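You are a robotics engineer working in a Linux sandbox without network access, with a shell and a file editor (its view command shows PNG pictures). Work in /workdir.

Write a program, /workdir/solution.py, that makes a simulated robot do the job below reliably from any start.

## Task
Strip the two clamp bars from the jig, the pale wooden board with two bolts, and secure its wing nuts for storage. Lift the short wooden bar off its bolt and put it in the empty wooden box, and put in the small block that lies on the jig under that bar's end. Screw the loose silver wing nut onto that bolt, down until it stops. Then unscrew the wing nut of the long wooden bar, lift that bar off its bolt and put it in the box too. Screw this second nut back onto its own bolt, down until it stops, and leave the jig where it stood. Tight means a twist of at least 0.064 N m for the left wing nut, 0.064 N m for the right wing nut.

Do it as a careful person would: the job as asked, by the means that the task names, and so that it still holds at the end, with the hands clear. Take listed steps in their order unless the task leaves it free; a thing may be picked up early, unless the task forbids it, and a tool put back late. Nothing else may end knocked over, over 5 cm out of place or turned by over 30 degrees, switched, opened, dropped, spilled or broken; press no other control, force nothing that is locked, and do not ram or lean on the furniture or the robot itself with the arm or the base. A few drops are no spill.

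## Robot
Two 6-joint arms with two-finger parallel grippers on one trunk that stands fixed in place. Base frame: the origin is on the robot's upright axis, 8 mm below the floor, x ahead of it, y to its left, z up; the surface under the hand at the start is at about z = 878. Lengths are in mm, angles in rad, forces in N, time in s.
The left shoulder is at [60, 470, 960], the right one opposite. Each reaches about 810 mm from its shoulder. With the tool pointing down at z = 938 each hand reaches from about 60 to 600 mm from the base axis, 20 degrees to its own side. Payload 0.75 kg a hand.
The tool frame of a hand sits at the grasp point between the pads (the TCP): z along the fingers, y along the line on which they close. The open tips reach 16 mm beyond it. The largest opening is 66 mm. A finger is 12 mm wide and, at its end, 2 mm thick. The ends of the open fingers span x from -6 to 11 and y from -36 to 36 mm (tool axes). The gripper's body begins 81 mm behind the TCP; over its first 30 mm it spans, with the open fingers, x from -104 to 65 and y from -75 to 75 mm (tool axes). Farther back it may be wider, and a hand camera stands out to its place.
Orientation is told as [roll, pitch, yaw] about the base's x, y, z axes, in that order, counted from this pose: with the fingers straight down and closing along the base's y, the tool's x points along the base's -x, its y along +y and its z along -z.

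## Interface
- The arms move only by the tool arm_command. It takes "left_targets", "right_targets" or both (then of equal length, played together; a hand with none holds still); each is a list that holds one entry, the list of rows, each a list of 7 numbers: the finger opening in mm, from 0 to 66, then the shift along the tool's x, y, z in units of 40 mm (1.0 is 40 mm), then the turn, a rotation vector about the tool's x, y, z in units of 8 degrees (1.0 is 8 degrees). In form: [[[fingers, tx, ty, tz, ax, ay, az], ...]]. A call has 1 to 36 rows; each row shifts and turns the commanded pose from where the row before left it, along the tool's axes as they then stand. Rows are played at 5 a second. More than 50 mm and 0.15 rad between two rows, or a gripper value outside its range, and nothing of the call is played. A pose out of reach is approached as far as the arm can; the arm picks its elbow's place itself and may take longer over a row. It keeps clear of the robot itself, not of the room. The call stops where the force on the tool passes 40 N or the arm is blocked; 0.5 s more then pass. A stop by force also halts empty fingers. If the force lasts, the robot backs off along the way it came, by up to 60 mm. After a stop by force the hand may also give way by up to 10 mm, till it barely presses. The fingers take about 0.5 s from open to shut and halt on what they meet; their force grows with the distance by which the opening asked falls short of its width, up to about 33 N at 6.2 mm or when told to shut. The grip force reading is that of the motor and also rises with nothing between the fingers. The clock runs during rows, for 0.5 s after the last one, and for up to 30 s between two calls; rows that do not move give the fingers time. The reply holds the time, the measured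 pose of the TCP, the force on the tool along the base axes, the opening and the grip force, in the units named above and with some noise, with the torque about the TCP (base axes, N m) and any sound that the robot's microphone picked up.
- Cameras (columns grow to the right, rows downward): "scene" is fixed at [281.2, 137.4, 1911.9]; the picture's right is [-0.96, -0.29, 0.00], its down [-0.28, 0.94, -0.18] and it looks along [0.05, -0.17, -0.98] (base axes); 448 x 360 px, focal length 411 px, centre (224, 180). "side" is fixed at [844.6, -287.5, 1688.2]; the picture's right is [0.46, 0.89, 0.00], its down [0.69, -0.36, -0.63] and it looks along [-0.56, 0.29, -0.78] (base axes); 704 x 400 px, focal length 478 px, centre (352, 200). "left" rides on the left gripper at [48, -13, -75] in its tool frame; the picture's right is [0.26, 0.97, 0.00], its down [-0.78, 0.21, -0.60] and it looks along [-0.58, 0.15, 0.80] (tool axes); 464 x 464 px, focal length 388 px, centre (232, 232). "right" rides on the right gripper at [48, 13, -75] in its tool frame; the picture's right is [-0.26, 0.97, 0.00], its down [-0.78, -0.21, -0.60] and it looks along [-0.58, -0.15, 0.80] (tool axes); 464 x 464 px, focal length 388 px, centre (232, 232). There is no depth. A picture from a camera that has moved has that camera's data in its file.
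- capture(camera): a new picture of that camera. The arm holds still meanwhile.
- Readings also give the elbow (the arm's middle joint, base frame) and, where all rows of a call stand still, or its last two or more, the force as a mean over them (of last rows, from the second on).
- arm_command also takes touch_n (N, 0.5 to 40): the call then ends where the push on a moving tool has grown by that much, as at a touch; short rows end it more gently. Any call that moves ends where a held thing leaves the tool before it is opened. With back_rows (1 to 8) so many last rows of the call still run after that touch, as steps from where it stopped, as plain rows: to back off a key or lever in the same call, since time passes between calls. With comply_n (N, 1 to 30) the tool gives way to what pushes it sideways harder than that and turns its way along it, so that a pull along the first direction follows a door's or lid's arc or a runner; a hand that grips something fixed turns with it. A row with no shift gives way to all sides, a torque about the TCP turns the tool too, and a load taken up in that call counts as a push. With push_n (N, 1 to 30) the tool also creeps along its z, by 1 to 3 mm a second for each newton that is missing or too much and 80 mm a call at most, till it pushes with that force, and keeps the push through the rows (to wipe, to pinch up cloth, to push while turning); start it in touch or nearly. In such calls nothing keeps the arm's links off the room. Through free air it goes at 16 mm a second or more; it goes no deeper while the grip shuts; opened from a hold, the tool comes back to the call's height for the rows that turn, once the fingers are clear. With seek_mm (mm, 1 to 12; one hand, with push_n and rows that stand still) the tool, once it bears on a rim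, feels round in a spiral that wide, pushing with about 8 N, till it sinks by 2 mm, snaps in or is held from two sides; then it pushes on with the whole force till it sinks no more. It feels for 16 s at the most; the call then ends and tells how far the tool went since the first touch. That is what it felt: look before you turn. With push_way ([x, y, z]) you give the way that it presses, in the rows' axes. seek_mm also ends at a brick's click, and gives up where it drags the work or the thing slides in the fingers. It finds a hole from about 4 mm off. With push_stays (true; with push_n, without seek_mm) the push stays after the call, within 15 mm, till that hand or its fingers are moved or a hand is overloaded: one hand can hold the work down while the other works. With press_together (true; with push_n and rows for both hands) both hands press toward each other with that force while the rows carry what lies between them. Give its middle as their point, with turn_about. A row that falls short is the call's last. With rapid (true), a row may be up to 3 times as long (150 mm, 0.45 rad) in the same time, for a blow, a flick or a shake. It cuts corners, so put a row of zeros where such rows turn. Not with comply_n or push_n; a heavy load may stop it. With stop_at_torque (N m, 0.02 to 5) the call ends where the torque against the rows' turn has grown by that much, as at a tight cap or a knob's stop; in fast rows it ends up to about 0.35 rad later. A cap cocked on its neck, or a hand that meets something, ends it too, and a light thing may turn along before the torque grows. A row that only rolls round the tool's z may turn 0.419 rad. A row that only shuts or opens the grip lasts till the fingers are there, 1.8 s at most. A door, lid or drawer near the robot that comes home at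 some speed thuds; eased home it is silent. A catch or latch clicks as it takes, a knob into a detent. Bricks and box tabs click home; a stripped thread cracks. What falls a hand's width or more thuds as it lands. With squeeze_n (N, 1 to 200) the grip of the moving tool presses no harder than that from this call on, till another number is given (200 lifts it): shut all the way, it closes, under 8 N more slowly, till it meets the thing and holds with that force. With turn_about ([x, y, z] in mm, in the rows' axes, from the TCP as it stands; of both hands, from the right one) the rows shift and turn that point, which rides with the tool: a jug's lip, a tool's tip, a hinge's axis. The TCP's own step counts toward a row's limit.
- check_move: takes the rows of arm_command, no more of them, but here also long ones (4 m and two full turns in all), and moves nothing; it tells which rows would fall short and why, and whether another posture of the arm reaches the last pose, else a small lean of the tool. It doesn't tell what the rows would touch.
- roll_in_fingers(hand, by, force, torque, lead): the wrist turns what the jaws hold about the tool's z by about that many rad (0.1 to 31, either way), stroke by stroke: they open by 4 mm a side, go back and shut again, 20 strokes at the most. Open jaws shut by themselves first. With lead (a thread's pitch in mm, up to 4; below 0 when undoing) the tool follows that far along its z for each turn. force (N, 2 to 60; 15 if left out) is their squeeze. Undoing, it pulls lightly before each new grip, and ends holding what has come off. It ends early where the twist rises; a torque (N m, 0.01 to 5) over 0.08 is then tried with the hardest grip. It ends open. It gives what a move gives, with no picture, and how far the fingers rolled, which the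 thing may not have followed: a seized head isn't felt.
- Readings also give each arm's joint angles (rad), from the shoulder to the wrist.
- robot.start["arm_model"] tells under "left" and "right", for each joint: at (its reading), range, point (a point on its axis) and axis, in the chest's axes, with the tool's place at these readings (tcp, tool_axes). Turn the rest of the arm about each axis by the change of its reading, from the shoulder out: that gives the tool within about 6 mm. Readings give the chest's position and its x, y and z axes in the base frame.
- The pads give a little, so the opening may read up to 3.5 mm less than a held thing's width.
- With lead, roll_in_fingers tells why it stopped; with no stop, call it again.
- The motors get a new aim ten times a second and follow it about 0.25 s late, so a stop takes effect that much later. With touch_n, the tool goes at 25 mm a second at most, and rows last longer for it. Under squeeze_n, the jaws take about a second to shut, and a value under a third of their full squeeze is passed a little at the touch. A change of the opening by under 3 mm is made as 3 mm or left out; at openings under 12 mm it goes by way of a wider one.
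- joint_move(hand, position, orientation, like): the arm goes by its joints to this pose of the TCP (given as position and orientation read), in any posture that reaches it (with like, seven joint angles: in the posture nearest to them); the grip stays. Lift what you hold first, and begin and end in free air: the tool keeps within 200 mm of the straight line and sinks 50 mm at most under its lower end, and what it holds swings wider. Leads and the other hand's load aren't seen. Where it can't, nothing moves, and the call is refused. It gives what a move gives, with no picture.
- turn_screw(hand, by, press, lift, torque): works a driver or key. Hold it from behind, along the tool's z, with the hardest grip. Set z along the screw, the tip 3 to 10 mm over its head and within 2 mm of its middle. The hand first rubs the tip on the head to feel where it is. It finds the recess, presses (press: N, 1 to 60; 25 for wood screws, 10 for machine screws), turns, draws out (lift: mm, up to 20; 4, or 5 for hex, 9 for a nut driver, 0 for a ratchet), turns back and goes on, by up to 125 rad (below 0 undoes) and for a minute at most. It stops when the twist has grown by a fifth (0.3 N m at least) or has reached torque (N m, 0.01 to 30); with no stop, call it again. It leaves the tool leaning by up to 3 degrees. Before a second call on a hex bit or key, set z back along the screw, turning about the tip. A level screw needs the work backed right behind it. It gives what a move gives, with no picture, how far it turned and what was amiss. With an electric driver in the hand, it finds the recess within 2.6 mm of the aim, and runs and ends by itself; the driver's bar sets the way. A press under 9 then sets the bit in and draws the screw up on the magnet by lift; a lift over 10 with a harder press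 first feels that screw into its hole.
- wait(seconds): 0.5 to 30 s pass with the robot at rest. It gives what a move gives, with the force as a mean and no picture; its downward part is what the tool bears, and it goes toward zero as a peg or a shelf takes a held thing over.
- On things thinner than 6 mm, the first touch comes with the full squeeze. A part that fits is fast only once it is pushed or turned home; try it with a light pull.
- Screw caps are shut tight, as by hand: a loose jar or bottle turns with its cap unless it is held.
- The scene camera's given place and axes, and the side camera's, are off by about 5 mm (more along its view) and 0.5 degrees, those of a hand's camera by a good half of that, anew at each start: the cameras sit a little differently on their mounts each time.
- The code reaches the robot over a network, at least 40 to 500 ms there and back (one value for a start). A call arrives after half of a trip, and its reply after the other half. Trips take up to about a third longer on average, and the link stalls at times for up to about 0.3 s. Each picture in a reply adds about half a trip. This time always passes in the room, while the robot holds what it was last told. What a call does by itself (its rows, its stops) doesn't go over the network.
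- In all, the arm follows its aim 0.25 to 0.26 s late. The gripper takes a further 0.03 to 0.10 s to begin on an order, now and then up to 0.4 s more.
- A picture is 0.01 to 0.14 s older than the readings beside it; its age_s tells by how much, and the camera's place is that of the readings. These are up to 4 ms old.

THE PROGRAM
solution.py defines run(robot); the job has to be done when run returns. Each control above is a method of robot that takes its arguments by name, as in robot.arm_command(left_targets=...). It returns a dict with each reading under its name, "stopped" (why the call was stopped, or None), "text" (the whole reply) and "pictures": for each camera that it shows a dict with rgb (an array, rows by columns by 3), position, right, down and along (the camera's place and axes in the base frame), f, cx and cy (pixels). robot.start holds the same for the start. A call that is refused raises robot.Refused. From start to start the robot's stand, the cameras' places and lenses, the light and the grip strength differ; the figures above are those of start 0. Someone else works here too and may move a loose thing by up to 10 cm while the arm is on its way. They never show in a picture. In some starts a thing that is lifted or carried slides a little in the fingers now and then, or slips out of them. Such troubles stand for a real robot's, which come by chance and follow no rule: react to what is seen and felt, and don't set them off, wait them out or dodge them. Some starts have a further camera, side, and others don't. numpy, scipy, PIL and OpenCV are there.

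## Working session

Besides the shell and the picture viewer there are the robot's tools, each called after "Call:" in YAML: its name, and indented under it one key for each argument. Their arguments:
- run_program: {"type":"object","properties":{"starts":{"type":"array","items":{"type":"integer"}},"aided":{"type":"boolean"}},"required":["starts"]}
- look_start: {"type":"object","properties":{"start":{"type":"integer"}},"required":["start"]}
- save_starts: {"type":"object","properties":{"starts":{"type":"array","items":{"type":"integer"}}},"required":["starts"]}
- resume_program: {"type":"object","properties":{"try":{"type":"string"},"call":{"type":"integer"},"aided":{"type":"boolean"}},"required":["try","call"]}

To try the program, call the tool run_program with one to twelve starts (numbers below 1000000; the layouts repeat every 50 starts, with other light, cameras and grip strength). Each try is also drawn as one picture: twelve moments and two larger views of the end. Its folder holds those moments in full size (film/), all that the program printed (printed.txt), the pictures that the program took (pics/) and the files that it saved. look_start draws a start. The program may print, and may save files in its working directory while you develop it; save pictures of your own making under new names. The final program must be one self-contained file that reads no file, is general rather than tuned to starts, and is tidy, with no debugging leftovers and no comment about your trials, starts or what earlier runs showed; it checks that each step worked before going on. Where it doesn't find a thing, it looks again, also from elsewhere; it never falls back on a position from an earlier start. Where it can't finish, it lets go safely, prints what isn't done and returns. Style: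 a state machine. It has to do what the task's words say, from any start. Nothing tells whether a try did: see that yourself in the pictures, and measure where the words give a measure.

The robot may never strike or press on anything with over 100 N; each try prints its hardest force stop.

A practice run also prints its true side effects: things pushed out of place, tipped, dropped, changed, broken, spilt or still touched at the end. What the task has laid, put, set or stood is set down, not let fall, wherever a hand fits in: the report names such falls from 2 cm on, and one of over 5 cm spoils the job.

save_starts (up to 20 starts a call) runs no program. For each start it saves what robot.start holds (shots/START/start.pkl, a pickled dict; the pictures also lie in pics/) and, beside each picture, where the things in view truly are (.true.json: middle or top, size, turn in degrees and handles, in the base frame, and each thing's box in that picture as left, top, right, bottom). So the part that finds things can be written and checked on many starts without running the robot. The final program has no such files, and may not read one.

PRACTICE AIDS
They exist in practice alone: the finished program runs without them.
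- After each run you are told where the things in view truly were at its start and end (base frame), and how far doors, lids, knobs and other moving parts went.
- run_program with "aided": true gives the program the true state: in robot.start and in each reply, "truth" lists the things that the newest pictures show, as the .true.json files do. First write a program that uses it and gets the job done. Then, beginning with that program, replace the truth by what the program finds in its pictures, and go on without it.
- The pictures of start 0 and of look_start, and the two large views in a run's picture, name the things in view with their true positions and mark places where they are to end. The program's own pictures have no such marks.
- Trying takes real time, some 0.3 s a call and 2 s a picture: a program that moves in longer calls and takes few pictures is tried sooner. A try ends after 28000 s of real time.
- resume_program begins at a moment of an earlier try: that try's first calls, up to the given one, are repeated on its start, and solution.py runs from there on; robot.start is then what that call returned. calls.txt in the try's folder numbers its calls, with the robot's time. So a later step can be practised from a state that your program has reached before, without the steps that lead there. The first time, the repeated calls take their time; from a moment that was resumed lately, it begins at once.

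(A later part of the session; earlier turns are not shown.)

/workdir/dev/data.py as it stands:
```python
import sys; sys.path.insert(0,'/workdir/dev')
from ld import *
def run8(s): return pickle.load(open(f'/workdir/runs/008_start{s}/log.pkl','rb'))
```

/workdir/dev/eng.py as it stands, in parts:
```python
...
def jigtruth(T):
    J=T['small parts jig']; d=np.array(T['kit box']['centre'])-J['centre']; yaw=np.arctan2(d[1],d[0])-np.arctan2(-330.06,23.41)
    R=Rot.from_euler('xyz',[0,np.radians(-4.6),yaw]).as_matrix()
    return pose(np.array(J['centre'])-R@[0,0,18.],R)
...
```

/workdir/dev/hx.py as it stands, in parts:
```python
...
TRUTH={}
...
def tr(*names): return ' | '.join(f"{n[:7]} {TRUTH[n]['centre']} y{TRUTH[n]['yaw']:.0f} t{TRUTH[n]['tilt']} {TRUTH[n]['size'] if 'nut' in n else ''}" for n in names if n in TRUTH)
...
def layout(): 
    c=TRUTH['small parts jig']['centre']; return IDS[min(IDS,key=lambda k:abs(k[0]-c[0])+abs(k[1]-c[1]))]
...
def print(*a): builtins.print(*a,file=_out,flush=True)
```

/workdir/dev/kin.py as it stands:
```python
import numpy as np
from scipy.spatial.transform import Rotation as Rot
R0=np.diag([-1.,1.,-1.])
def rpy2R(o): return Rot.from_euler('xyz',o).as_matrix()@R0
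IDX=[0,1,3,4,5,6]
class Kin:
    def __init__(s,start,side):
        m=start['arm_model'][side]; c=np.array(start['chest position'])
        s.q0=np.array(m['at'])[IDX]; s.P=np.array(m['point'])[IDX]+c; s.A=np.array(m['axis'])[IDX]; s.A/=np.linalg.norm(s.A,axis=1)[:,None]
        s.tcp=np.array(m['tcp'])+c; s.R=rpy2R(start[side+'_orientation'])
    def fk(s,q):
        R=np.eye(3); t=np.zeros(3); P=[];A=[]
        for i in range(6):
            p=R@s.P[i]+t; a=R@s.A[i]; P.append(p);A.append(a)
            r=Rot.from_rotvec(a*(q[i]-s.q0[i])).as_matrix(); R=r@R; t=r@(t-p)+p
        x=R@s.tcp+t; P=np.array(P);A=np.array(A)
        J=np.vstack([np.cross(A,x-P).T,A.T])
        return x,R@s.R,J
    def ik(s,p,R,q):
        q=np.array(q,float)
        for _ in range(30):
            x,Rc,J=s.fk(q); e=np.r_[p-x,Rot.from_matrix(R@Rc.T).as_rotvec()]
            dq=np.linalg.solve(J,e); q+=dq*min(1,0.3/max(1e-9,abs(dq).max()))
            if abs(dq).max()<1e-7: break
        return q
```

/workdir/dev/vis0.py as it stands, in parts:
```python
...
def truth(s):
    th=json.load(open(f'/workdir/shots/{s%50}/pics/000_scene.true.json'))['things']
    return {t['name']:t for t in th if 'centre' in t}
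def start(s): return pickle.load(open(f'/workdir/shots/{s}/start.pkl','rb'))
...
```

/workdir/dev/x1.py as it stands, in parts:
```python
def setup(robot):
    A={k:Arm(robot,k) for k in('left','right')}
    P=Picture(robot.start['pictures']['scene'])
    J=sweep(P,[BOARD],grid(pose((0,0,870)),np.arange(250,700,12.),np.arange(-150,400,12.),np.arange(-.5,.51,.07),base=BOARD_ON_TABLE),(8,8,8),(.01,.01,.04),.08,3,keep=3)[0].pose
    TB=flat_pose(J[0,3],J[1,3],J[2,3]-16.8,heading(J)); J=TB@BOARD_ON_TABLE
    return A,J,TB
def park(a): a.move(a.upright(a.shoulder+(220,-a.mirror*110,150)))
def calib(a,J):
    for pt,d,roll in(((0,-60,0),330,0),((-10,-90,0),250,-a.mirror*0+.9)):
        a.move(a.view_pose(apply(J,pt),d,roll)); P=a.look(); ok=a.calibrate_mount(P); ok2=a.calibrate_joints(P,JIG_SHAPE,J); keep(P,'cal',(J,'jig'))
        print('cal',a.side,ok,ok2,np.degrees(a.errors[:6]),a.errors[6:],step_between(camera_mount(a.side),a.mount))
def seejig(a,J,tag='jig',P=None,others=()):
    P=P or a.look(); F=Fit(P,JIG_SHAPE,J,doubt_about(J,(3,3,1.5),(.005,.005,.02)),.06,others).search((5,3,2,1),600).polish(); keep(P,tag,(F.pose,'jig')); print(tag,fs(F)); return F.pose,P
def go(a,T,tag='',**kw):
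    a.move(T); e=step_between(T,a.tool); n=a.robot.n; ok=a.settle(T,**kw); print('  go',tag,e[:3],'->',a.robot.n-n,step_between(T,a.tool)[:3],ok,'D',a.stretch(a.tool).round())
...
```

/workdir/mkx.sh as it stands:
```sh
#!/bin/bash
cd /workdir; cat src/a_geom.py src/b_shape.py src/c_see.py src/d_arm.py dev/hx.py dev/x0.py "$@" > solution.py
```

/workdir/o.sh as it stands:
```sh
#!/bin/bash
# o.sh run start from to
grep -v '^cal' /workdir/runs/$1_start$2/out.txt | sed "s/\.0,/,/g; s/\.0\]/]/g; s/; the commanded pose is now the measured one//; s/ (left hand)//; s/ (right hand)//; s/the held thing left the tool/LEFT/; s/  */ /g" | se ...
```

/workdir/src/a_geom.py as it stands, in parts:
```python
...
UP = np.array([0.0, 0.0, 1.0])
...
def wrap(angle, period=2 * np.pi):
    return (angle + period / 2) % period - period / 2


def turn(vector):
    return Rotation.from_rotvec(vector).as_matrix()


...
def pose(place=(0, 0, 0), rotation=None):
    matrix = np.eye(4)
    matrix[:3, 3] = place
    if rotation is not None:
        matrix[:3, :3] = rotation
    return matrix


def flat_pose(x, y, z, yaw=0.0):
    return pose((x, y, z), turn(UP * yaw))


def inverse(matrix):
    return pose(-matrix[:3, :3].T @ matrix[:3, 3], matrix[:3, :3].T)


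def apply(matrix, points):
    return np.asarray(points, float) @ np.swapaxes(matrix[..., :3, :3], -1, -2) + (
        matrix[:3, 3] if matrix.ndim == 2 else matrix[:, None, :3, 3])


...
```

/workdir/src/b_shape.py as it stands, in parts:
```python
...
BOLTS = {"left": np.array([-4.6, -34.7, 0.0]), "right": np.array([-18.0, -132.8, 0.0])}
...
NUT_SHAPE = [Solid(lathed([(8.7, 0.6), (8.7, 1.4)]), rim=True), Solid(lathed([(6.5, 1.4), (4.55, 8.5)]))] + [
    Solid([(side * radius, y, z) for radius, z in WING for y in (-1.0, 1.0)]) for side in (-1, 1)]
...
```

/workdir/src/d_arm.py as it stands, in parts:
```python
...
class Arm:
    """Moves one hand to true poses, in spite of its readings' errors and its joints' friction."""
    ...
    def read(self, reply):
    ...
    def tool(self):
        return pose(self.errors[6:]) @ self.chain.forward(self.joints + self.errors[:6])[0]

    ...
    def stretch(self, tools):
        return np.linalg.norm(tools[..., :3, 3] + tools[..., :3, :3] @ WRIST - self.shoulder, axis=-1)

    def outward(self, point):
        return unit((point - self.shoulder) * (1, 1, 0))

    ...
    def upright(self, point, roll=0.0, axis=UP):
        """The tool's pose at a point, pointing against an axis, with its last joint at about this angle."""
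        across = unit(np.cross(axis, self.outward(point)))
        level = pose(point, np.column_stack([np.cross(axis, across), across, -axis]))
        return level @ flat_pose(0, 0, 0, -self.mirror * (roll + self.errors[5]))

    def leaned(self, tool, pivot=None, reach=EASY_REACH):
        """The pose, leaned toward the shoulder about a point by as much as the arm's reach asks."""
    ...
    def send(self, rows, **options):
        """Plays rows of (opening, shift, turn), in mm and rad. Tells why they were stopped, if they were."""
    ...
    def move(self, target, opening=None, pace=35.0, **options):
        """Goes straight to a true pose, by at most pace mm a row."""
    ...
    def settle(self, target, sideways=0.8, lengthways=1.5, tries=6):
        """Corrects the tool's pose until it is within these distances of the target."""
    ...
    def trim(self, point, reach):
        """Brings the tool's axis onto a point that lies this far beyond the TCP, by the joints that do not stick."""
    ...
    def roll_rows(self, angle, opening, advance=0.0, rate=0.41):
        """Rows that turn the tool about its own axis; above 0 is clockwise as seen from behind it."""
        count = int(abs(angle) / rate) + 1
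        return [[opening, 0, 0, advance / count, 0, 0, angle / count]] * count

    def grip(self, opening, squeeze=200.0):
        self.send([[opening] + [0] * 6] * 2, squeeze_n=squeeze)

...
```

Call:
run_program:
  starts: [3,17,30,46,27,11]
  aided: true

```text
start 3: the program ran to its end; ended at 255 s after 86 calls; force stops 0; side effects: none; picture: runs/014_start3/film.png
truly, at the start (base frame, mm): short hold-down bar middle [323.0, 41.0, 897.0], turned -31.0 degrees; kit box top [361.0, -155.0, 868.0], turned -90.0 degrees; heel block middle [337.0, 15.0, 886.0], turned -60.0 degrees; small parts jig middle [339.0, 175.0, 897.0], turned -90.0 degrees; long hold-down bar middle [331.0, 143.0, 885.0], turned -36.0 degrees; left wing nut middle [333.0, 140.0, 913.0], turned -90.0 degrees; kit box middle [361.0, -155.0, 893.0], turned -90.0 degrees; right wing nut middle [231.0, -55.0, 871.0], turned -90.0 degrees; pine offcut middle [505.0, -226.0, 870.0], turned -125.0 degrees; pine offcut middle [511.0, -271.0, 870.0], turned -9.0 degrees; pine offcut middle [502.0, -316.0, 870.0], turned -133.0 degrees
truly, at the end (base frame, mm): short hold-down bar middle [316.0, 42.0, 897.0], turned -37.0 degrees; kit box top [361.0, -155.0, 868.0], turned -90.0 degrees; heel block middle [328.0, 15.0, 886.0], turned -65.0 degrees; small parts jig middle [341.0, 174.0, 897.0], turned -94.0 degrees; long hold-down bar middle [333.0, 142.0, 885.0], turned -40.0 degrees; left wing nut middle [333.0, 140.0, 914.0], turned 117.0 degrees; right wing nut middle [231.0, -55.0, 871.0], turned -90.0 degrees; kit box middle [361.0, -155.0, 893.0], turned -90.0 degrees; pine offcut middle [502.0, -316.0, 870.0], turned -133.0 degrees; pine offcut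 middle [511.0, -271.0, 870.0], turned -9.0 degrees; sanding block middle [510.0, -496.0, 878.0], turned -82.0 degrees; pine offcut middle [505.0, -226.0, 870.0], turned -125.0 degrees; table insert middle [662.0, 24.0, 858.0], turned -90.0 degrees

start 17: the program ran to its end; ended at 224 s after 97 calls; force stops 0; side effects: none; picture: runs/014_start17/film.png
truly, at the start (base frame, mm): short hold-down bar middle [389.0, 96.0, 909.0], turned -24.0 degrees; kit box top [451.0, -94.0, 880.0], turned -83.0 degrees; heel block middle [406.0, 72.0, 898.0], turned -53.0 degrees; small parts jig middle [388.0, 231.0, 910.0], turned -83.0 degrees; long hold-down bar middle [385.0, 198.0, 897.0], turned -29.0 degrees; left wing nut middle [387.0, 196.0, 926.0], turned -83.0 degrees; right wing nut middle [310.0, -10.0, 883.0], turned -83.0 degrees; kit box middle [451.0, -94.0, 905.0], turned -83.0 degrees; sanding block middle [641.0, -413.0, 890.0], turned -75.0 degrees
truly, at the end (base frame, mm): short hold-down bar middle [372.0, 102.0, 909.0], turned -37.0 degrees; kit box top [451.0, -94.0, 880.0], turned -83.0 degrees; heel block middle [386.0, 74.0, 898.0], turned -63.0 degrees; small parts jig middle [390.0, 236.0, 910.0], turned -91.0 degrees; long hold-down bar middle [383.0, 204.0, 897.0], turned -38.0 degrees; left wing nut middle [384.0, 201.0, 927.0], turned 55.0 degrees; right wing nut middle [310.0, -10.0, 883.0], turned -83.0 degrees; kit box middle [451.0, -94.0, 905.0], turned -83.0 degrees; table insert middle [727.0, 121.0, 870.0], turned -83.0 degrees; pine offcut middle [600.0, -144.0, 885.0], turned -118.0 degrees; pine offcut middle [611.0, -236.0, 882.0], turned -126.0 degrees; sanding block middle [641.0, -413.0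, 890.0], turned -75.0 degrees; pine offcut middle [614.0, -193.0, 885.0], turned -2.0 degrees

start 30: the program ran to its end; ended at 216 s after 74 calls; force stops 0; side effects: wing nut is still touched; hold down was dragged, not carried; picture: runs/014_start30/film.png
truly, at the start (base frame, mm): short hold-down bar middle [387.0, 101.0, 904.0], turned -25.0 degrees; kit box top [448.0, -90.0, 875.0], turned -84.0 degrees; heel block middle [404.0, 77.0, 894.0], turned -53.0 degrees; small parts jig middle [388.0, 236.0, 905.0], turned -84.0 degrees; long hold-down bar middle [384.0, 203.0, 892.0], turned -30.0 degrees; left wing nut middle [386.0, 201.0, 921.0], turned -84.0 degrees; right wing nut middle [307.0, -5.0, 878.0], turned -84.0 degrees; kit box middle [448.0, -90.0, 900.0], turned -84.0 degrees; pine offcut middle [599.0, -143.0, 878.0], turned -119.0 degrees; pine offcut middle [610.0, -187.0, 878.0], turned -2.0 degrees; pine offcut middle [606.0, -233.0, 878.0], turned -127.0 degrees
truly, at the end (base frame, mm): short hold-down bar middle [343.0, 104.0, 904.0], turned -55.0 degrees; kit box top [447.0, -92.0, 875.0], turned -83.0 degrees; heel block middle [347.0, 73.0, 894.0], turned -83.0 degrees; small parts jig middle [402.0, 226.0, 905.0], turned -109.0 degrees; long hold-down bar middle [385.0, 199.0, 892.0], turned -54.0 degrees; left wing nut middle [385.0, 195.0, 921.0], turned -101.0 degrees; right wing nut middle [307.0, -5.0, 878.0], turned -84.0 degrees; kit box middle [447.0, -92.0, 900.0], turned -83.0 degrees; table insert middle [726.0, 123.0, 865.0], turned -84.0 degrees; pine offcut middle [599.0, -143.0, 878.0], turned -119.0 degrees; sanding block middle [635.0, -411.0, 885.0], turned -76.0 degrees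; pine offcut middle [606.0, -233.0, 878.0], turned -127.0 degrees; pine offcut middle [610.0, -187.0, 878.0], turned -2.0 degrees; shortest gable log middle [825.0, 134.0, 880.0], turned -84.0 degrees

start 46: the program ran to its end; ended at 55 s after 25 calls; force stops 0; side effects: hold down was dragged, not carried; hold down was dragged, not carried; picture: runs/014_start46/film.png
truly, at the start (base frame, mm): short hold-down bar middle [385.0, 97.0, 902.0], turned -26.0 degrees; kit box top [443.0, -95.0, 873.0], turned -84.0 degrees; heel block middle [402.0, 73.0, 891.0], turned -54.0 degrees; small parts jig middle [388.0, 232.0, 902.0], turned -84.0 degrees; long hold-down bar middle [384.0, 199.0, 890.0], turned -31.0 degrees; right wing nut middle [304.0, -8.0, 876.0], turned -84.0 degrees; left wing nut middle [386.0, 197.0, 918.0], turned -84.0 degrees; kit box middle [443.0, -95.0, 898.0], turned -84.0 degrees; pine offcut middle [593.0, -150.0, 875.0], turned -119.0 degrees; pine offcut middle [604.0, -194.0, 875.0], turned -3.0 degrees; pine offcut middle [600.0, -240.0, 875.0], turned -128.0 degrees
truly, at the end (base frame, mm): short hold-down bar middle [401.0, 56.0, 902.0], turned -18.0 degrees; kit box top [442.0, -109.0, 873.0], turned -81.0 degrees; heel block middle [421.0, 34.0, 891.0], turned -46.0 degrees; small parts jig middle [384.0, 190.0, 902.0], turned -76.0 degrees; long hold-down bar middle [385.0, 157.0, 890.0], turned -19.0 degrees; left wing nut middle [387.0, 155.0, 920.0], turned 88.0 degrees; right wing nut middle [304.0, -8.0, 876.0], turned -84.0 degrees; kit box middle [442.0, -109.0, 898.0], turned -81.0 degrees; table insert middle [724.0, 114.0, 863.0], turned -84.0 degrees; pine offcut middle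 [593.0, -150.0, 875.0], turned -119.0 degrees; pine offcut middle [600.0, -240.0, 875.0], turned -128.0 degrees; sanding block middle [626.0, -418.0, 883.0], turned -76.0 degrees; pine offcut middle [604.0, -194.0, 875.0], turned -3.0 degrees; shortest gable log middle [824.0, 124.0, 875.0], turned -84.0 degrees

start 27: the program ran to its end; ended at 49 s after 18 calls; force stops 0; side effects: hold down was dragged, not carried; hold down was dragged, not carried; picture: runs/014_start27/film.png
truly, at the start (base frame, mm): short hold-down bar middle [344.0, 1.0, 898.0], turned -33.0 degrees; kit box top [376.0, -196.0, 869.0], turned -92.0 degrees; heel block middle [357.0, -25.0, 888.0], turned -62.0 degrees; small parts jig middle [363.0, 135.0, 899.0], turned -92.0 degrees; long hold-down bar middle [355.0, 103.0, 886.0], turned -38.0 degrees; left wing nut middle [356.0, 100.0, 915.0], turned -92.0 degrees; right wing nut middle [249.0, -92.0, 872.0], turned -92.0 degrees; kit box middle [376.0, -196.0, 894.0], turned -92.0 degrees; pine offcut middle [518.0, -270.0, 872.0], turned -127.0 degrees; pine offcut middle [523.0, -315.0, 872.0], turned -11.0 degrees; pine offcut middle [511.0, -358.0, 874.0], turned -135.0 degrees
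truly, at the end (base frame, mm): short hold-down bar middle [389.0, -29.0, 896.0], turned -12.0 degrees; kit box top [375.0, -206.0, 869.0], turned -92.0 degrees; heel block middle [410.0, -67.0, 888.0], turned -74.0 degrees; small parts jig middle [386.0, 105.0, 899.0], turned -82.0 degrees; long hold-down bar middle [383.0, 72.0, 886.0], turned -25.0 degrees; left wing nut middle [385.0, 70.0, 917.0], turned 122.0 degrees; right wing nut middle [249.0, -92.0, 872.0], turned -92.0 degrees; kit box middle [375.0, -206.0, 894.0], turned -92.0 degrees; pine offcut middle [511.0, -358.0, 874.0], turned -135.0 degrees; pine offcut middle [523.0, -315.0, 872.0], turned -11.0 degrees; table insert middle [682.0, -25.0, 859.0], turned -92.0 degrees; pine offcut middle [518.0, -270.0, 872.0], turned -127.0 degrees; sanding block middle [516.0, -540.0, 879.0], turned -84.0 degrees; shortest gable log middle [782.0, -28.0, 872.0], turned -92.0 degrees

start 11: the program ran to its end; ended at 38 s after 18 calls; force stops 0; side effects: hold down was dragged, not carried; picture: runs/014_start11/film.png
truly, at the start (base frame, mm): short hold-down bar middle [366.0, -13.0, 897.0], turned -29.0 degrees; kit box top [411.0, -208.0, 868.0], turned -88.0 degrees; heel block middle [381.0, -39.0, 886.0], turned -58.0 degrees; small parts jig middle [378.0, 121.0, 898.0], turned -88.0 degrees; long hold-down bar middle [371.0, 89.0, 885.0], turned -34.0 degrees; left wing nut middle [373.0, 86.0, 914.0], turned -88.0 degrees; right wing nut middle [278.0, -112.0, 871.0], turned -88.0 degrees; kit box middle [411.0, -208.0, 893.0], turned -88.0 degrees; pine offcut middle [558.0, -274.0, 870.0], turned -123.0 degrees; pine offcut middle [565.0, -318.0, 870.0], turned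 -7.0 degrees; pine offcut middle [558.0, -364.0, 870.0], turned -132.0 degrees
truly, at the end (base frame, mm): short hold-down bar middle [456.0, 34.0, 897.0], turned 29.0 degrees; kit box top [412.0, -210.0, 868.0], turned -88.0 degrees; heel block middle [488.0, 36.0, 886.0], turned 6.0 degrees; small parts jig middle [342.0, 105.0, 898.0], turned -25.0 degrees; long hold-down bar middle [368.0, 85.0, 885.0], turned 29.0 degrees; left wing nut middle [371.0, 85.0, 914.0], turned 155.0 degrees; right wing nut middle [278.0, -112.0, 871.0], turned -88.0 degrees; kit box middle [412.0, -210.0, 893.0], turned -88.0 degrees; table insert middle [706.0, -19.0, 858.0], turned -88.0 degrees; pine offcut middle [558.0, -364.0, 870.0], turned -132.0 degrees; pine offcut middle [565.0, -318.0, 870.0], turned -7.0 degrees; pine offcut middle [558.0, -274.0, 870.0], turned -123.0 degrees; sanding block middle [572.0, -543.0, 878.0], turned -80.0 degrees; shortest gable log middle [805.0, -16.0, 873.0], turned -88.0 degrees
```

```bash
cd /workdir; for s in 3 17; do echo "== $s"; ./o.sh 014 $s 5 60 140; done
```

```text
== 3
16.0 15.7 0.03 34 [ 1. 0.1 -3. ] h 27.5 27.6 rel -74 jig [0. 0.] -2.0
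15.0 14.7 -0.02 45 [ 1. -0.2 -3.9] h 28.6 29.6 rel -125 jig [-1. 0.] -2.0
15.4 15.4 -0.01 56 [ 2.5 -0.1 -4.6] h 29.7 30.6 rel -154 jig [-2. 1.] -2.0
24.0 24.0 0.01 67 [ 0.2 0.4 -5.7] h 30.8 31.6 rel 152 jig [0. 2.] -2.0
15.4 15.4 -0.04 78 [ 0.1 0.3 -6.3] h 31.9 32.6 rel 99 jig [0. 1.] -1.0
14.7 14.4 0.10 90 [ 0.5 1.3 -7. ] h 33.0 33.6 rel 48 jig [-1. 1.] -1.0
21.1 18.6 0.05 101 [-0.1 -2.8 -7. ] h 34.1 34.6 rel 1 jig [-4. 1.] -1.0
14.1 13.8 0.09 114 [-0.2 2.3 -7.8] h 35.2 35.6 rel -80 jig [-2. 9.] 3.0
13.8 13.8 0.00 126 [ 0.5 -1.5 -7.9] h 36.3 36.6 rel -131 jig [-5. 2.] 4.0
15.0 13.8 -0.13 144 [-1. -1. -3.4] h 35.2 35.6 rel -62 jig [-7. 0.] 4.0
20.8 15.4 -0.06 156 [ 1.8 1.4 -4.6] h 34.1 34.6 rel -32 jig [-1. 1.] 4.0
24.3 24.3 0.04 170 [-1.6 -1.8 -4.2] h 33.0 33.6 rel 19 jig [-5. -1.] 4.0
15.4 15.4 -0.06 182 [ 0.2 0.6 -4.9] h 31.9 32.6 rel 73 jig [-3. 0.] 4.0
14.7 14.7 -0.08 195 [ 1.2 -0.2 -6. ] h 30.8 31.6 rel 124 jig [-3. 1.] 4.0
15.0 15.0 -0.03 207 [-2. -0.1 -5.8] h 29.7 30.6 rel 149 jig [-4. -1.] 4.0
19.8 19.2 -0.01 223 [ 1.7 1.1 -6.2] h 28.6 28.6 rel -159 jig [-1. 1.] 3.0
15.0 15.0 -0.04 236 [-1.6 -1.3 -6. ] h 27.5 27.6 rel -108 jig [-4. -1.] 3.0
 ! 78 242.7 ['stopped in row 8: the torque grew by the amount asked']
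tight 0.16 242 [ 1.4 0.7 -6.7] h 27.5 27.6 rel -132 jig [0. 0.] -1.0
more -0.22 2.16 13.8 244 [ 1.4 0.8 -6.6] h 27.4 27.6 rel -134 jig [0. 0.] -1.0
more -0.26 2.10 13.8 245 [ 1.5 0.8 -6.6] h 27.4 27.6 rel -137 jig [0. 0.] -1.0
more -0.27 2.04 13.8 247 [ 1.5 0.7 -6.6] h 27.4 27.6 rel -141 jig [0. 0.] -1.0
more -0.25 1.98 13.8 248 [ 1.6 0.6 -6.6] h 27.4 27.6 rel -144 jig [0. 0.] -1.0
more -0.18 1.91 13.8 250 [ 1.8 0.5 -6.5] h 27.4 27.6 rel -147 jig [1. 0.] -2.0
more -0.18 1.86 13.8 251 [ 1.8 0.3 -6.6] h 27.4 27.6 rel -149 jig [2. 0.] -4.0
open 253 [ 2.5 0.5 -6.6] h 27.4 27.6 rel -149 jig [ 2. -1.] -4.0
== 17
16.0 16.0 0.12 34 [ 0.8 -0.8 -0. ] h 26.4 27.6 rel -70 jig [0. 0.] -1.0
14.8 14.4 0.05 43 [ 0.8 -0.6 -0.4] h 27.4 28.6 rel -120 jig [-1. -1.] 0.0
15.6 15.6 -0.02 51 [ 0.3 -1.5 -1. ] h 28.5 29.6 rel -151 jig [-2. -1.] 0.0
23.9 23.9 0.02 61 [-0.4 2.6 -1.6] h 29.6 30.6 rel 157 jig [0. 4.] 1.0
15.6 15.6 -0.06 70 [ 0.8 -1.6 -1.8] h 30.7 31.6 rel 106 jig [-2. -1.] 1.0
14.4 14.4 0.02 80 [-0.4 0.8 -2.4] h 31.8 32.6 rel 54 jig [-2. 1.] 3.0
15.2 14.8 0.09 89 [-0.6 1.1 -2.7] h 32.9 33.6 rel 26 jig [-1. 1.] 3.0
23.6 23.6 0.02 98 [ 1.1 -0.7 -3.1] h 34.0 34.6 rel -25 jig [-3. 0.] 3.0
14.8 14.8 0.00 108 [-1.1 1.3 -3.2] h 35.1 35.6 rel -76 jig [-2. 1.] 3.0
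15.6 15.6 0.03 125 [ 0.6 0.7 -2.7] h 34.0 34.6 rel -25 jig [-3. 1.] 3.0
23.6 23.6 -0.01 134 [ 1.2 0.8 -3.8] h 32.9 33.6 rel 26 jig [-2. 1.] 3.0
14.8 14.8 0.01 143 [-0.3 -1.4 -4.3] h 31.8 32.6 rel 78 jig [-3. -1.] 2.0
13.7 13.7 -0.03 153 [ 0.8 1.2 -4.9] h 30.7 31.6 rel 127 jig [-1. 1.] 3.0
14.4 14.4 -0.03 162 [-0.9 -1.2 -4.8] h 29.6 30.6 rel 155 jig [-4. -1.] 2.0
16.7 16.3 -0.05 178 [ 0.2 0.8 -6.5] h 28.5 29.6 rel -153 jig [ 0. -3.] 2.0
14.1 14.1 -0.03 187 [ 0.4 1.2 -6.3] h 27.4 28.6 rel -92 jig [ 9. -1.] -8.0
 ! 76 191.3 ['stopped in row 3: the torque grew by the amount asked']
13.7 13.7 0.10 193 [-0.4 -0.9 -6.5] h 27.3 28.6 rel -148 jig [ 1. -2.] -4.0
 ! 79 197.1 ['stopped in row 7: the torque grew by the amount asked']
tight 0.24 197 [-0.8 -0.5 -6.2] h 27.3 28.6 rel -166 jig [ 3. -2.] -6.0
more -0.07 2.30 14.4 198 [-0.7 -0.5 -6.1] h 27.2 28.6 rel -168 jig [ 3. -2.] -6.0
more -0.09 2.24 14.4 200 [-0.7 -0.3 -6.1] h 27.2 28.6 rel -171 jig [ 3. -2.] -6.0
more -0.15 2.18 14.4 201 [-2.1 2.1 -6.7] h 27.2 29.6 rel -173 jig [ 6. -3.] -7.0
more -0.33 2.13 14.4 203 [-1.9 2.3 -6.7] h 27.2 29.6 rel -176 jig [ 6. -3.] -7.0
more -0.23 2.07 14.4 204 [-2. 3.8 -6.6] h 27.2 28.6 rel -179 jig [ 7. -4.] -7.0
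more -0.22 2.01 14.4 206 [-1.9 3.9 -6.6] h 27.2 28.6 rel 178 jig [ 7. -4.] -7.0
more -0.28 1.95 14.4 207 [-1.7 4. -6.5] h 27.2 28.6 rel 175 jig [ 8. -4.] -7.0
more -0.28 1.88 14.4 209 [-1.5 4.3 -6.6] h 27.2 28.6 rel 171 jig [ 8. -4.] -7.0
more -0.35 1.84 14.4 210 [-1.3 4.4 -6.6] h 27.2 28.6 rel 169 jig [ 8. -4.] -8.0
more -0.40 1.78 14.4 212 [-1. 4.6 -6.7] h 27.2 28.6 rel 166 jig [ 8. -4.] -8.0
more -0.51 1.72 14.4 213 [-0.8 4.6 -6.6] h 27.2 28.6 rel 163 jig [ 8. -4.] -8.0
more -0.50 1.66 14.4 215 [-0.5 4.8 -6.6] h 27.2 28.6 rel 159 jig [ 8. -4.] -8.0
more -0.51 1.60 14.4 216 [-0.2 4.8 -6.6] h 27.2 28.6 rel 156 jig [ 8. -4.] -8.0
more -0.55 1.55 14.4 217 [ 0. 4.9 -6.6] h 27.2 28.6 rel 153 jig [ 8. -4.] -8.0
more -0.57 1.48 14.4 219 [ 0.4 4.9 -6.6] h 27.2 28.6 rel 150 jig [ 8. -4.] -8.0
more -0.49 1.42 14.4 220 [ 0.7 4.9 -6.6] h 27.2 28.6 rel 146 jig [ 8. -4.] -8.0
open 222 [ 1.2 7. -5.6] h 27.2 28.6 rel 146 jig [3. 4.] -8.0
```

```bash
cd /workdir; for s in 46 27 11; do echo "== $s"; ./o.sh 014 $s 3 12 140 | grep -v 'File\|Trace\|^ main\|^ a\.\|\^'; done; echo == 30;  ./o.sh 014 30 5 36 140 | grep -v 'File\|Trace\|^ main\|^ a\.\|\^'; ls runs/014_start27/film; cat runs/014_start27/calls.txt | tail -12 | cut -c1-150
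```

```text
== 46
nut m0.29 s0.44 v1.00 z[-1.8 2. -1.4 -0.2 -0. -0.1] [-1.34 0.19 19.64] 40
 go [-0.99 1.19 -0.92] -> 4 [ 0.02 0.23 -0.18] True D 424.0
15.3 9.6 0.07 35 [ 1. -0.7 0.5] h 20.7 27.6 rel -106 jig [-9. 10.] 7.0
 ! 20 41.6 ['stopped in row 4: LEFT']
11.7 0.0 -0.06 43 [-1. 2.7 -0.1] h 21.0 27.6 rel -95 jig [-11. -8.] 7.0
0.0 0.0 -0.02 55 [ 0.1 0.6 -0.6] h 22.1 28.6 rel 164 jig [ -4. -42.] 8.0
 try: main(Spy(robot))
== 27
nut m0.42 s0.62 v1.00 z[ 0.4 -0.3 0.6 0. 0.1 0.1] [ 0.24 -0.04 25.65] 35
 go [-0.41 0.19 -1.66] -> 3 [ 0.65 -0.11 0.5 ] True D 460.0
16.3 10.1 -0.03 38 [-0.6 -0.5 -0.1] h 26.7 27.6 rel -83 jig [-4. 10.] 0.0
9.7 0.0 0.12 48 [-0.5 0.9 -0.1] h 27.8 28.6 rel -156 jig [ 23. -30.] 10.0
 try: main(Spy(robot))
== 11
nut m0.21 s0.31 v1.00 z[ 1.2 1.1 -0.3 -0.1 0.1 -1.4] [ 0.27 0.75 26.71] 24
 go [-1.58 0.92 -2.42] -> 5 [ 0.17 -0.51 0.11] True D 461.0
15.4 12.6 0.12 37 [-0.8 1.6 2.9] h 27.8 26.6 rel -180 jig [-36. -16.] 63.0
 try: main(Spy(robot))
== 30
16.8 16.8 0.05 32 [ 0.9 0. -1.1] h 27.6 27.6 rel -68 jig [-1. -1.] 0.0
14.6 13.4 0.11 44 [ 1.6 0.4 -2.4] h 28.7 28.6 rel -113 jig [-1. 0.] 0.0
16.1 15.6 0.02 55 [-0. 0.2 -3.3] h 29.8 29.6 rel -153 jig [0. 1.] 1.0
24.2 24.0 0.10 65 [ 1.1 0.9 -4.5] h 30.9 30.6 rel 155 jig [-1. 0.] 1.0
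15.4 15.4 -0.02 76 [ 0.2 -1.4 -4.6] h 32.0 31.6 rel 103 jig [-1. -2.] 1.0
14.6 14.6 -0.01 88 [ 0.4 -0.5 -5.1] h 33.1 32.6 rel 53 jig [-1. -1.] 1.0
15.1 14.9 0.11 98 [ 0.5 -0. -5.7] h 34.2 34.6 rel 27 jig [-1. 0.] 1.0
 ! 36 103.3 ['stopped in row 8: LEFT']
23.8 20.6 -0.02 105 [ 0.4 0.3 -6.2] h 34.7 34.6 rel -178 jig [-3. -2.] 1.0
 ! 39 109.7 ['stopped in row 3: LEFT']
20.9 13.2 0.05 111 [-0. 1.4 -6.6] h 34.9 34.6 rel -173 jig [-4. -4.] 1.0
17.3 15.8 -0.05 129 [ 1.9 1.3 -1.6] h 33.8 33.6 rel -97 jig [1. 0.] 2.0
15.4 15.1 -0.07 141 [-0.8 -1.6 -2.7] h 32.8 32.6 rel -46 jig [-2. -1.] 1.0
22.6 15.6 0.04 152 [-0.5 0.1 -3.1] h 31.7 31.6 rel -22 jig [-1. -1.] 1.0
24.2 24.2 -0.05 164 [-0.5 -0.1 -3. ] h 30.6 30.6 rel 29 jig [-1. -1.] 1.0
15.6 15.6 -0.03 175 [-0.5 -0.3 -3.3] h 29.5 29.6 rel 80 jig [ 0. -1.] 1.0
14.9 14.9 0.02 186 [-0.9 -0.1 -3.4] h 28.4 28.6 rel 130 jig [ 0. -1.] 1.0
 ! 65 189.6 ['stopped in row 1: LEFT']
15.6 15.6 -0.12 197 [-1.1 0. -2.6] h 27.3 26.6 rel 156 jig [ 0. -2.] 1.0
 ! 69 204.4 ['stopped in row 9: LEFT']
24.2 16.3 0.10 207 [-0.8 1. -2. ] h 26.6 26.6 rel 13 jig [ 4. -7.] -4.0
 ! 73 214.4 ['stopped in row 12: the torque grew by the amount asked']
tight 0.10 214 [-0.9 0.7 -2. ] h 26.6 26.6 rel 9 jig [13. -9.] -23.0
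more -0.13 1.86 15.6 215 [-0.6 1.3 -1.9] h 26.5 26.6 rel 8 jig [ 14. -10.] -25.0
 try: main(Spy(robot))
00_0s.png
01_8s.png
02_8s.png
03_13s.png
04_24s.png
05_29s.png
06_29s.png
07_35s.png
08_40s.png
09_49s.png
10_49s.png
11_49s.png
7 17.5 s capture
8 24.0 s arm_command
9 25.6 s arm_command
10 26.9 s arm_command
11 28.2 s arm_command
12 29.4 s arm_command
13 30.9 s arm_command
14 34.5 s arm_command
15 38.8 s arm_command
16 40.4 s arm_command
17 44.3 s arm_command
18 48.5 s arm_command
```

View /workdir/runs/014_start27/film.png

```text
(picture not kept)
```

```bash
cd /workdir/dev; cat vis0.py | head -20; cat > reach2.py <<'EOF'
from eng import *
exec(open('/workdir/src/d_arm.py').read())
class R: pass
rows=[]
for s in range(50):
    r=R(); r.start=start(s); J=jigtruth(truth(s)); A={k:Arm(r,k) for k in('left','right')}
    o=[]
    for hand,b in(('right','right'),('left','right'),('left','left')):
        a=A[hand]; e=[]
        for h in(55,27):
            T=a.upright(apply(J,BOLTS[b]+UP*(h+14)),0,J[:3,2]); L=a.leaned(T,apply(J,BOLTS[b]+UP*(h+7)),592); e.append((a.stretch(T),np.degrees(np.arccos(np.clip(L[:3,2]@T[:3,2],-1,1)))))
        o.append(e)
    rows.append((min(o[0][0][0],o[1][0][0]),s,o))
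print(a.shoulder, a.chain.points)
for d,s,o in sorted(rows): print(s,' | '.join(f'{e[0][0]:.0f} {e[0][1]:.0f}/{e[1][1]:.0f}' for e in o),end='   ;   ' )
EOF
python reach2.py
```

```text
import numpy as np, cv2, json, pickle
from scipy.spatial.transform import Rotation as Rot
from scipy.ndimage import map_coordinates
def camR(p): 
    M=np.array([p['right'],p['down'],p['along']]).T
    U,_,V=np.linalg.svd(M); return U@V
def proj(p,X,R=None,c=None):
    R=camR(p) if R is None else R; c=p['position'] if c is None else c
    d=(np.asarray(X,float)-c)@R
    return d[...,:2]/d[...,2:3]*p['f']+[p['cx']-.5,p['cy']-.5]
def truth(s):
    th=json.load(open(f'/workdir/shots/{s%50}/pics/000_scene.true.json'))['things']
    return {t['name']:t for t in th if 'centre' in t}
def start(s): return pickle.load(open(f'/workdir/shots/{s}/start.pkl','rb'))
def logim(p,sig=0.8):
    g=p['rgb'].astype(np.float32)
    return np.log(cv2.GaussianBlur(g.mean(2),(0,0),sig)+12)
def edge_search(L,uv,n,rng,pol):
    s=np.arange(-rng,rng+.01,.5)
    t=np.stack([-n[:,1],n[:,0]],1)
[ 60.  470.  960.1] [[  60.   470.   912.1]
 [  60.   470.   960.1]
 [ 132.3  344.4 1229.5]
 [ 227.4  179.1 1289.6]
 [ 275.    96.4 1319.6]
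 [ 274.    97.3 1214.9]]
30 675 23/21 | 517 0/0 | 454 0/0   ;   46 670 22/20 | 518 0/0 | 454 0/0   ;   1 688 27/25 | 522 0/0 | 462 0/0   ;   17 672 23/21 | 523 0/0 | 459 0/0   ;   3 596 1/0 | 525 0/0 | 456 0/0   ;   31 636 12/11 | 536 0/0 | 471 0/0   ;   42 655 18/16 | 537 0/0 | 472 0/0   ;   18 542 0/0 | 611 5/3 | 543 0/0   ;   16 546 0/0 | 634 12/10 | 568 0/0   ;   47 624 9/7 | 549 0/0 | 484 0/0   ;   43 630 11/9 | 549 0/0 | 484 0/0   ;   28 678 24/22 | 550 0/0 | 492 0/0   ;   21 617 7/5 | 553 0/0 | 485 0/0   ;   13 604 4/2 | 554 0/0 | 492 0/0   ;   34 623 9/7 | 557 0/0 | 490 0/0   ;   38 559 0/0 | 622 9/7 | 556 0/0   ;   40 641 14/12 | 563 0/0 | 500 0/0   ;   26 566 0/0 | 617 7/5 | 553 0/0   ;   22 625 9/7 | 566 0/0 | 499 0/0   ;   27 572 0/0 | 567 0/0 | 499 0/0   ;   29 595 1/0 | 567 0/0 | 502 0/0   ;   25 569 0/0 | 584 0/0 | 517 0/0   ;   39 569 0/0 | 578 0/0 | 510 0/0   ;   12 601 2/0 | 569 0/0 | 502 0/0   ;   11 570 0/0 | 590 0/0 | 519 0/0   ;   7 672 22/21 | 570 0/0 | 520 0/0   ;   33 610 5/3 | 570 0/0 | 504 0/0   ;   48 570 0/0 | 599 2/0 | 535 0/0   ;   41 597 1/0 | 575 0/0 | 510 0/0   ;   5 599 2/0 | 576 0/0 | 515 0/0   ;   37 578 0/0 | 588 0/0 | 521 0/0   ;   32 583 0/0 | 579 0/0 | 515 0/0   ;   19 579 0/0 | 600 2/0 | 532 0/0   ;   10 660 19/17 | 582 0/0 | 520 0/0   ;   8 618 7/5 | 583 0/0 | 525 0/0   ;   24 614 6/4 | 583 0/0 | 526 0/0   ;   49 584 0/0 | 600 2/0 | 537 0/0   ;   45 594 1/0 | 585 0/0 | 520 0/0   ;   44 600 2/0 | 588 0/0 | 527 0/0   ;   36 621 8/6 | 588 0/0 | 532 0/0   ;   4 604 3/1 | 592 0/0 | 525 0/0   ;   9 626 10/8 | 593 0/0 | 526 0/0   ;   6 600 2/0 | 596 1/0 | 527 0/0   ;   20 707 32/31 | 597 2/0 | 554 0/0   ;   35 600 2/0 | 670 22/20 | 615 7/5   ;   2 624 9/7 | 601 3/1 | 533 0/0   ;   0 608 5/2 | 601 3/1 | 541 0/0   ;   14 631 11/9 | 616 7/5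 | 557 0/0   ;   23 624 9/7 | 672 22/21 | 619 8/6   ;   15 640 13/12 | 724 37/36 | 665 20/19   ;   
```

```bash
cd /workdir; cat > dev/x6.py <<'EOF'
def main(robot):
    A,J,TB=setup(robot); a=A['left']; park(A['right']); calib(a,J); s=layout()
    lean={3:4,17:8,30:13,31:8}[s]
    Q0=dict(TRUTH['small parts jig'])
    go(a,a.upright(apply(J,BOLTS['left']+UP*90),0,J[:3,2]),'above',sideways=2,lengthways=4); J,P=seejig(a,J,others=[(J@pose(BOLTS['left']+UP*27),NUT_SHAPE[:2])])
    off=apply(J,BOLTS['left']+UP*34.6)-TRUTH['left wing nut']['centre']
    def nut(): return np.array(TRUTH['left wing nut']['centre'])+off
    def at(p,r,up=0):
        T=a.upright(p,0,J[:3,2])
        return pose(p+UP*up,turn(np.cross(a.outward(p),UP)*np.radians(lean)))@pose(-p)@T@flat_pose(0,0,0,r)
    def phase():
        y=np.radians(TRUTH['left wing nut']['yaw']+90+35); w=np.array([np.cos(y),np.sin(y),0])@a.tool[:3,:3]; return wrap(np.arctan2(w[1],w[0]),np.pi)
    def centre(p):
        n=apply(inverse(a.tool),p)
        if np.hypot(*n[:2])>1.2: a.trim(p,n[2])
    def roll_to(q,op=48): a.send([[op]+[0]*6]+a.roll_rows(a.joints[5]-q,op),squeeze_n=200)
    a.move(at(nut(),0,40),48); go(a,at(nut(),0)); a.send(a.roll_rows(phase(),48)); a.grip(0,15); a.send(a.roll_rows(-.9,0,rate=.2)); roll_to(0); print('loose',tr('left wing nut','small parts jig'))
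    V=[('shut2',0,2,5.4),('gap18',18.5,3,5.4),('gap21',21,3,5.4),('sync18',18.5,200,3.7),('syncshut5',0,5,np.pi),('tip3',0,3,np.pi)]
    if s==31: V=V[::-1]
    for name,gap,sq,ang in V:
        for sign in(-1,1):
            roll_to(0); a.move(at(nut(),0,-sign*2)); a.settle(at(nut(),0,-sign*2),1,2.5); p=nut(); y0=TRUTH['small parts jig']['yaw']; out=[]; t=robot.t
            roll_to(sign*2.7)
            if ang<5:
                r=wrap(phase()+(np.pi/2 if name=='tip3' else 0),np.pi); r+=sign*np.pi if r*sign<0 else 0
                if abs(r)>5.6-ang: r=sign*(5.6-ang) if abs(r)-(5.6-ang)<np.pi-abs(r) else -sign*.2
                a.send(a.roll_rows(r,48))
            q=a.joints[5]
            for i in range(5 if ang>5 else 8):
                if sign>0 and apply(inverse(J),nut())[2]<34.6+2.5: break
                centre(np.r_[p[:2],nut()[2]]+J[:3,2]*(nut()-p)[2]*(1,1,0)); a.grip(gap,sq)
                for k in range(3):
                    if not a.send(a.roll_rows(a.joints[5]-(q-sign*ang),gap)): break
                roll_to(q); d=apply(inverse(a.tool),nut())[:2]; out.append(f'{d[0]:.0f},{d[1]:.0f}')
                if abs(d).max()>6: break
            print(name,sign,' '.join(out),'moved',(nut()-p),'yaw',TRUTH['small parts jig']['yaw']-y0,'t',round(robot.t-t))
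    roll_to(0); a.move(a.tool@pose((0,0,-60)))
EOF
./mkx.sh dev/x6.py
```

```text
(no output)
```

Call:
run_program:
  starts: [3,17,30,31]
  aided: true

```text
start 3: the program ran to its end; ended at 492 s after 212 calls; force stops 0; side effects: jig was pushed out of place; hold down was dragged, not carried; hold down was dragged, not carried; picture: runs/015_start3/film.png
truly, at the start (base frame, mm): short hold-down bar middle [323.0, 41.0, 897.0], turned -31.0 degrees; kit box top [361.0, -155.0, 868.0], turned -90.0 degrees; heel block middle [337.0, 15.0, 886.0], turned -60.0 degrees; small parts jig middle [339.0, 175.0, 897.0], turned -90.0 degrees; long hold-down bar middle [331.0, 143.0, 885.0], turned -36.0 degrees; left wing nut middle [333.0, 140.0, 913.0], turned -90.0 degrees; kit box middle [361.0, -155.0, 893.0], turned -90.0 degrees; right wing nut middle [231.0, -55.0, 871.0], turned -90.0 degrees; pine offcut middle [505.0, -226.0, 870.0], turned -125.0 degrees; pine offcut middle [511.0, -271.0, 870.0], turned -9.0 degrees; pine offcut middle [502.0, -316.0, 870.0], turned -133.0 degrees
truly, at the end (base frame, mm): short hold-down bar middle [641.0, 360.0, 897.0], turned 14.0 degrees; kit box top [361.0, -155.0, 868.0], turned -90.0 degrees; heel block middle [670.0, 352.0, 886.0], turned -14.0 degrees; small parts jig middle [555.0, 464.0, 897.0], turned -44.0 degrees; long hold-down bar middle [573.0, 436.0, 885.0], turned 10.0 degrees; left wing nut middle [576.0, 435.0, 927.0], turned 116.0 degrees; mitre gauge middle [580.0, 644.0, 863.0], turned -90.0 degrees; mitre lock knob middle [580.0, 704.0, 920.0], turned to 0.0 degrees (shut 0.0, open 120.0); mitre gauge head middle [580.0, 695.0, 878.0], turned to -0.0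 degrees (shut 0.0, open 60.0); kit box middle [361.0, -155.0, 893.0], turned -90.0 degrees; pine offcut middle [502.0, -316.0, 870.0], turned -133.0 degrees; pine offcut middle [511.0, -271.0, 870.0], turned -9.0 degrees; sanding block middle [510.0, -496.0, 878.0], turned -82.0 degrees; pine offcut middle [505.0, -226.0, 870.0], turned -125.0 degrees; top table drawer middle [384.0, 572.0, 669.0], slid to 54.8 (shut 0.0, open 380.0); right wing nut middle [231.0, -55.0, 871.0], turned -90.0 degrees
truly, parts that move: top table drawer slides from 0 (shut) to 380 (open) mm: 54.8 at the start, 54.8 to 54.8 on the way, 54.8 at the end; mitre gauge head turns from 0 (shut) to 60 (open) degrees: -0 at the start, -0 to -0 on the way, -0 at the end; mitre lock knob turns from 0 (shut) to 120 (open) degrees: -0 at the start, -0 to -0 on the way, 0 at the end

start 17: the program ran to its end; ended at 522 s after 232 calls; force stops 0; side effects: jig on the floor; hold down on the floor; hold down on the floor; heel block on the floor; kit box was pushed out of place; jig was pushed out of place; picture: runs/015_start17/film.png
truly, at the start (base frame, mm): short hold-down bar middle [389.0, 96.0, 909.0], turned -24.0 degrees; kit box top [451.0, -94.0, 880.0], turned -83.0 degrees; heel block middle [406.0, 72.0, 898.0], turned -53.0 degrees; small parts jig middle [388.0, 231.0, 910.0], turned -83.0 degrees; long hold-down bar middle [385.0, 198.0, 897.0], turned -29.0 degrees; left wing nut middle [387.0, 196.0, 926.0], turned -83.0 degrees; right wing nut middle [310.0, -10.0, 883.0], turned -83.0 degrees; kit box middle [451.0, -94.0, 905.0], turned -83.0 degrees; sanding block middle [641.0, -413.0, 890.0], turned -75.0 degrees
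truly, at the end (base frame, mm): short hold-down bar middle [353.0, -92.0, 18.0], turned 96.0 degrees; kit box top [477.0, -203.0, 880.0], turned -69.0 degrees; heel block middle [127.0, -496.0, 15.0], turned -9.0 degrees; small parts jig middle [244.0, 199.0, 62.0], turned -80.0 degrees; long hold-down bar middle [246.0, 162.0, 51.0], turned 153.0 degrees; kit box middle [477.0, -203.0, 905.0], turned -69.0 degrees; pine offcut middle [611.0, -236.0, 882.0], turned -126.0 degrees; sanding block middle [641.0, -413.0, 890.0], turned -75.0 degrees; pine offcut middle [614.0, -193.0, 885.0], turned -2.0 degrees; pine offcut middle [600.0, -144.0, 885.0], turned -118.0 degrees

start 30: the program ran to its end; ended at 384 s after 181 calls; force stops 0; side effects: jig was pushed out of place; hold down was dragged, not carried; hold down was dragged, not carried; picture: runs/015_start30/film.png
truly, at the start (base frame, mm): short hold-down bar middle [387.0, 101.0, 904.0], turned -25.0 degrees; kit box top [448.0, -90.0, 875.0], turned -84.0 degrees; heel block middle [404.0, 77.0, 894.0], turned -53.0 degrees; small parts jig middle [388.0, 236.0, 905.0], turned -84.0 degrees; long hold-down bar middle [384.0, 203.0, 892.0], turned -30.0 degrees; left wing nut middle [386.0, 201.0, 921.0], turned -84.0 degrees; right wing nut middle [307.0, -5.0, 878.0], turned -84.0 degrees; kit box middle [448.0, -90.0, 900.0], turned -84.0 degrees; pine offcut middle [599.0, -143.0, 878.0], turned -119.0 degrees; pine offcut middle [610.0, -187.0, 878.0], turned -2.0 degrees; pine offcut middle [606.0, -233.0, 878.0], turned -127.0 degrees
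truly, at the end (base frame, mm): short hold-down bar middle [489.0, 79.0, 904.0], turned -14.0 degrees; kit box top [449.0, -118.0, 875.0], turned -81.0 degrees; heel block middle [510.0, 53.0, 893.0], turned -51.0 degrees; small parts jig middle [464.0, 212.0, 905.0], turned -73.0 degrees; long hold-down bar middle [467.0, 178.0, 892.0], turned -20.0 degrees; left wing nut middle [467.0, 177.0, 933.0], turned -115.0 degrees; right wing nut middle [307.0, -5.0, 878.0], turned -84.0 degrees; kit box middle [449.0, -118.0, 900.0], turned -81.0 degrees; table insert middle [726.0, 123.0, 865.0], turned -84.0 degrees; pine offcut middle [599.0, -143.0, 878.0], turned -119.0 degrees; shortest gable log middle [825.0, 134.0, 880.0], turned -84.0 degrees; pine offcut middle [610.0, -187.0, 878.0], turned -2.0 degrees; sanding block middle [635.0, -411.0, 885.0], turned -76.0 degrees; pine offcut middle [606.0, -233.0, 878.0], turned -127.0 degrees; short gable log middle [859.0, 146.0, 878.0], turned -84.0 degrees

start 31: the program ran to its end; ended at 197 s after 112 calls; force stops 0; side effects: jig was pushed out of place; hold down was dragged, not carried; hold down was dragged, not carried; picture: runs/015_start31/film.png
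truly, at the start (base frame, mm): short hold-down bar middle [373.0, 62.0, 903.0], turned -28.0 degrees; kit box top [423.0, -132.0, 874.0], turned -87.0 degrees; heel block middle [389.0, 37.0, 892.0], turned -57.0 degrees; small parts jig middle [382.0, 197.0, 903.0], turned -87.0 degrees; long hold-down bar middle [376.0, 164.0, 890.0], turned -33.0 degrees; left wing nut middle [378.0, 162.0, 919.0], turned -87.0 degrees; right wing nut middle [288.0, -39.0, 877.0], turned -87.0 degrees; kit box middle [423.0, -132.0, 899.0], turned -87.0 degrees; pine offcut middle [570.0, -194.0, 876.0], turned -122.0 degrees; pine offcut middle [579.0, -242.0, 878.0], turned -6.0 degrees; pine offcut middle [570.0, -282.0, 878.0], turned -130.0 degrees
truly, at the end (base frame, mm): short hold-down bar middle [534.0, 21.0, 903.0], turned -24.0 degrees; kit box top [428.0, -156.0, 874.0], turned -85.0 degrees; heel block middle [551.0, -2.0, 892.0], turned -53.0 degrees; small parts jig middle [533.0, 156.0, 903.0], turned -83.0 degrees; long hold-down bar middle [530.0, 123.0, 890.0], turned -30.0 degrees; left wing nut middle [531.0, 120.0, 922.0], turned -96.0 degrees; table insert middle [713.0, 64.0, 864.0], turned -87.0 degrees; right wing nut middle [288.0, -39.0, 877.0], turned -87.0 degrees; kit box middle [428.0, -156.0, 899.0], turned -85.0 degrees; shortest gable log middle [812.0, 70.0, 876.0], turned -87.0 degrees; pine offcut middle [570.0, -194.0, 876.0], turned -122.0 degrees; short gable log middle [847.0, 80.0, 876.0], turned -87.0 degrees; pine offcut middle [579.0, -242.0, 878.0], turned -6.0 degrees; long gable log middle [892.0, 74.0, 876.0], turned -87.0 degrees; pine offcut middle [570.0, -282.0, 878.0], turned -130.0 degrees; sanding block middle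 [591.0, -463.0, 884.0], turned -79.0 degrees
```

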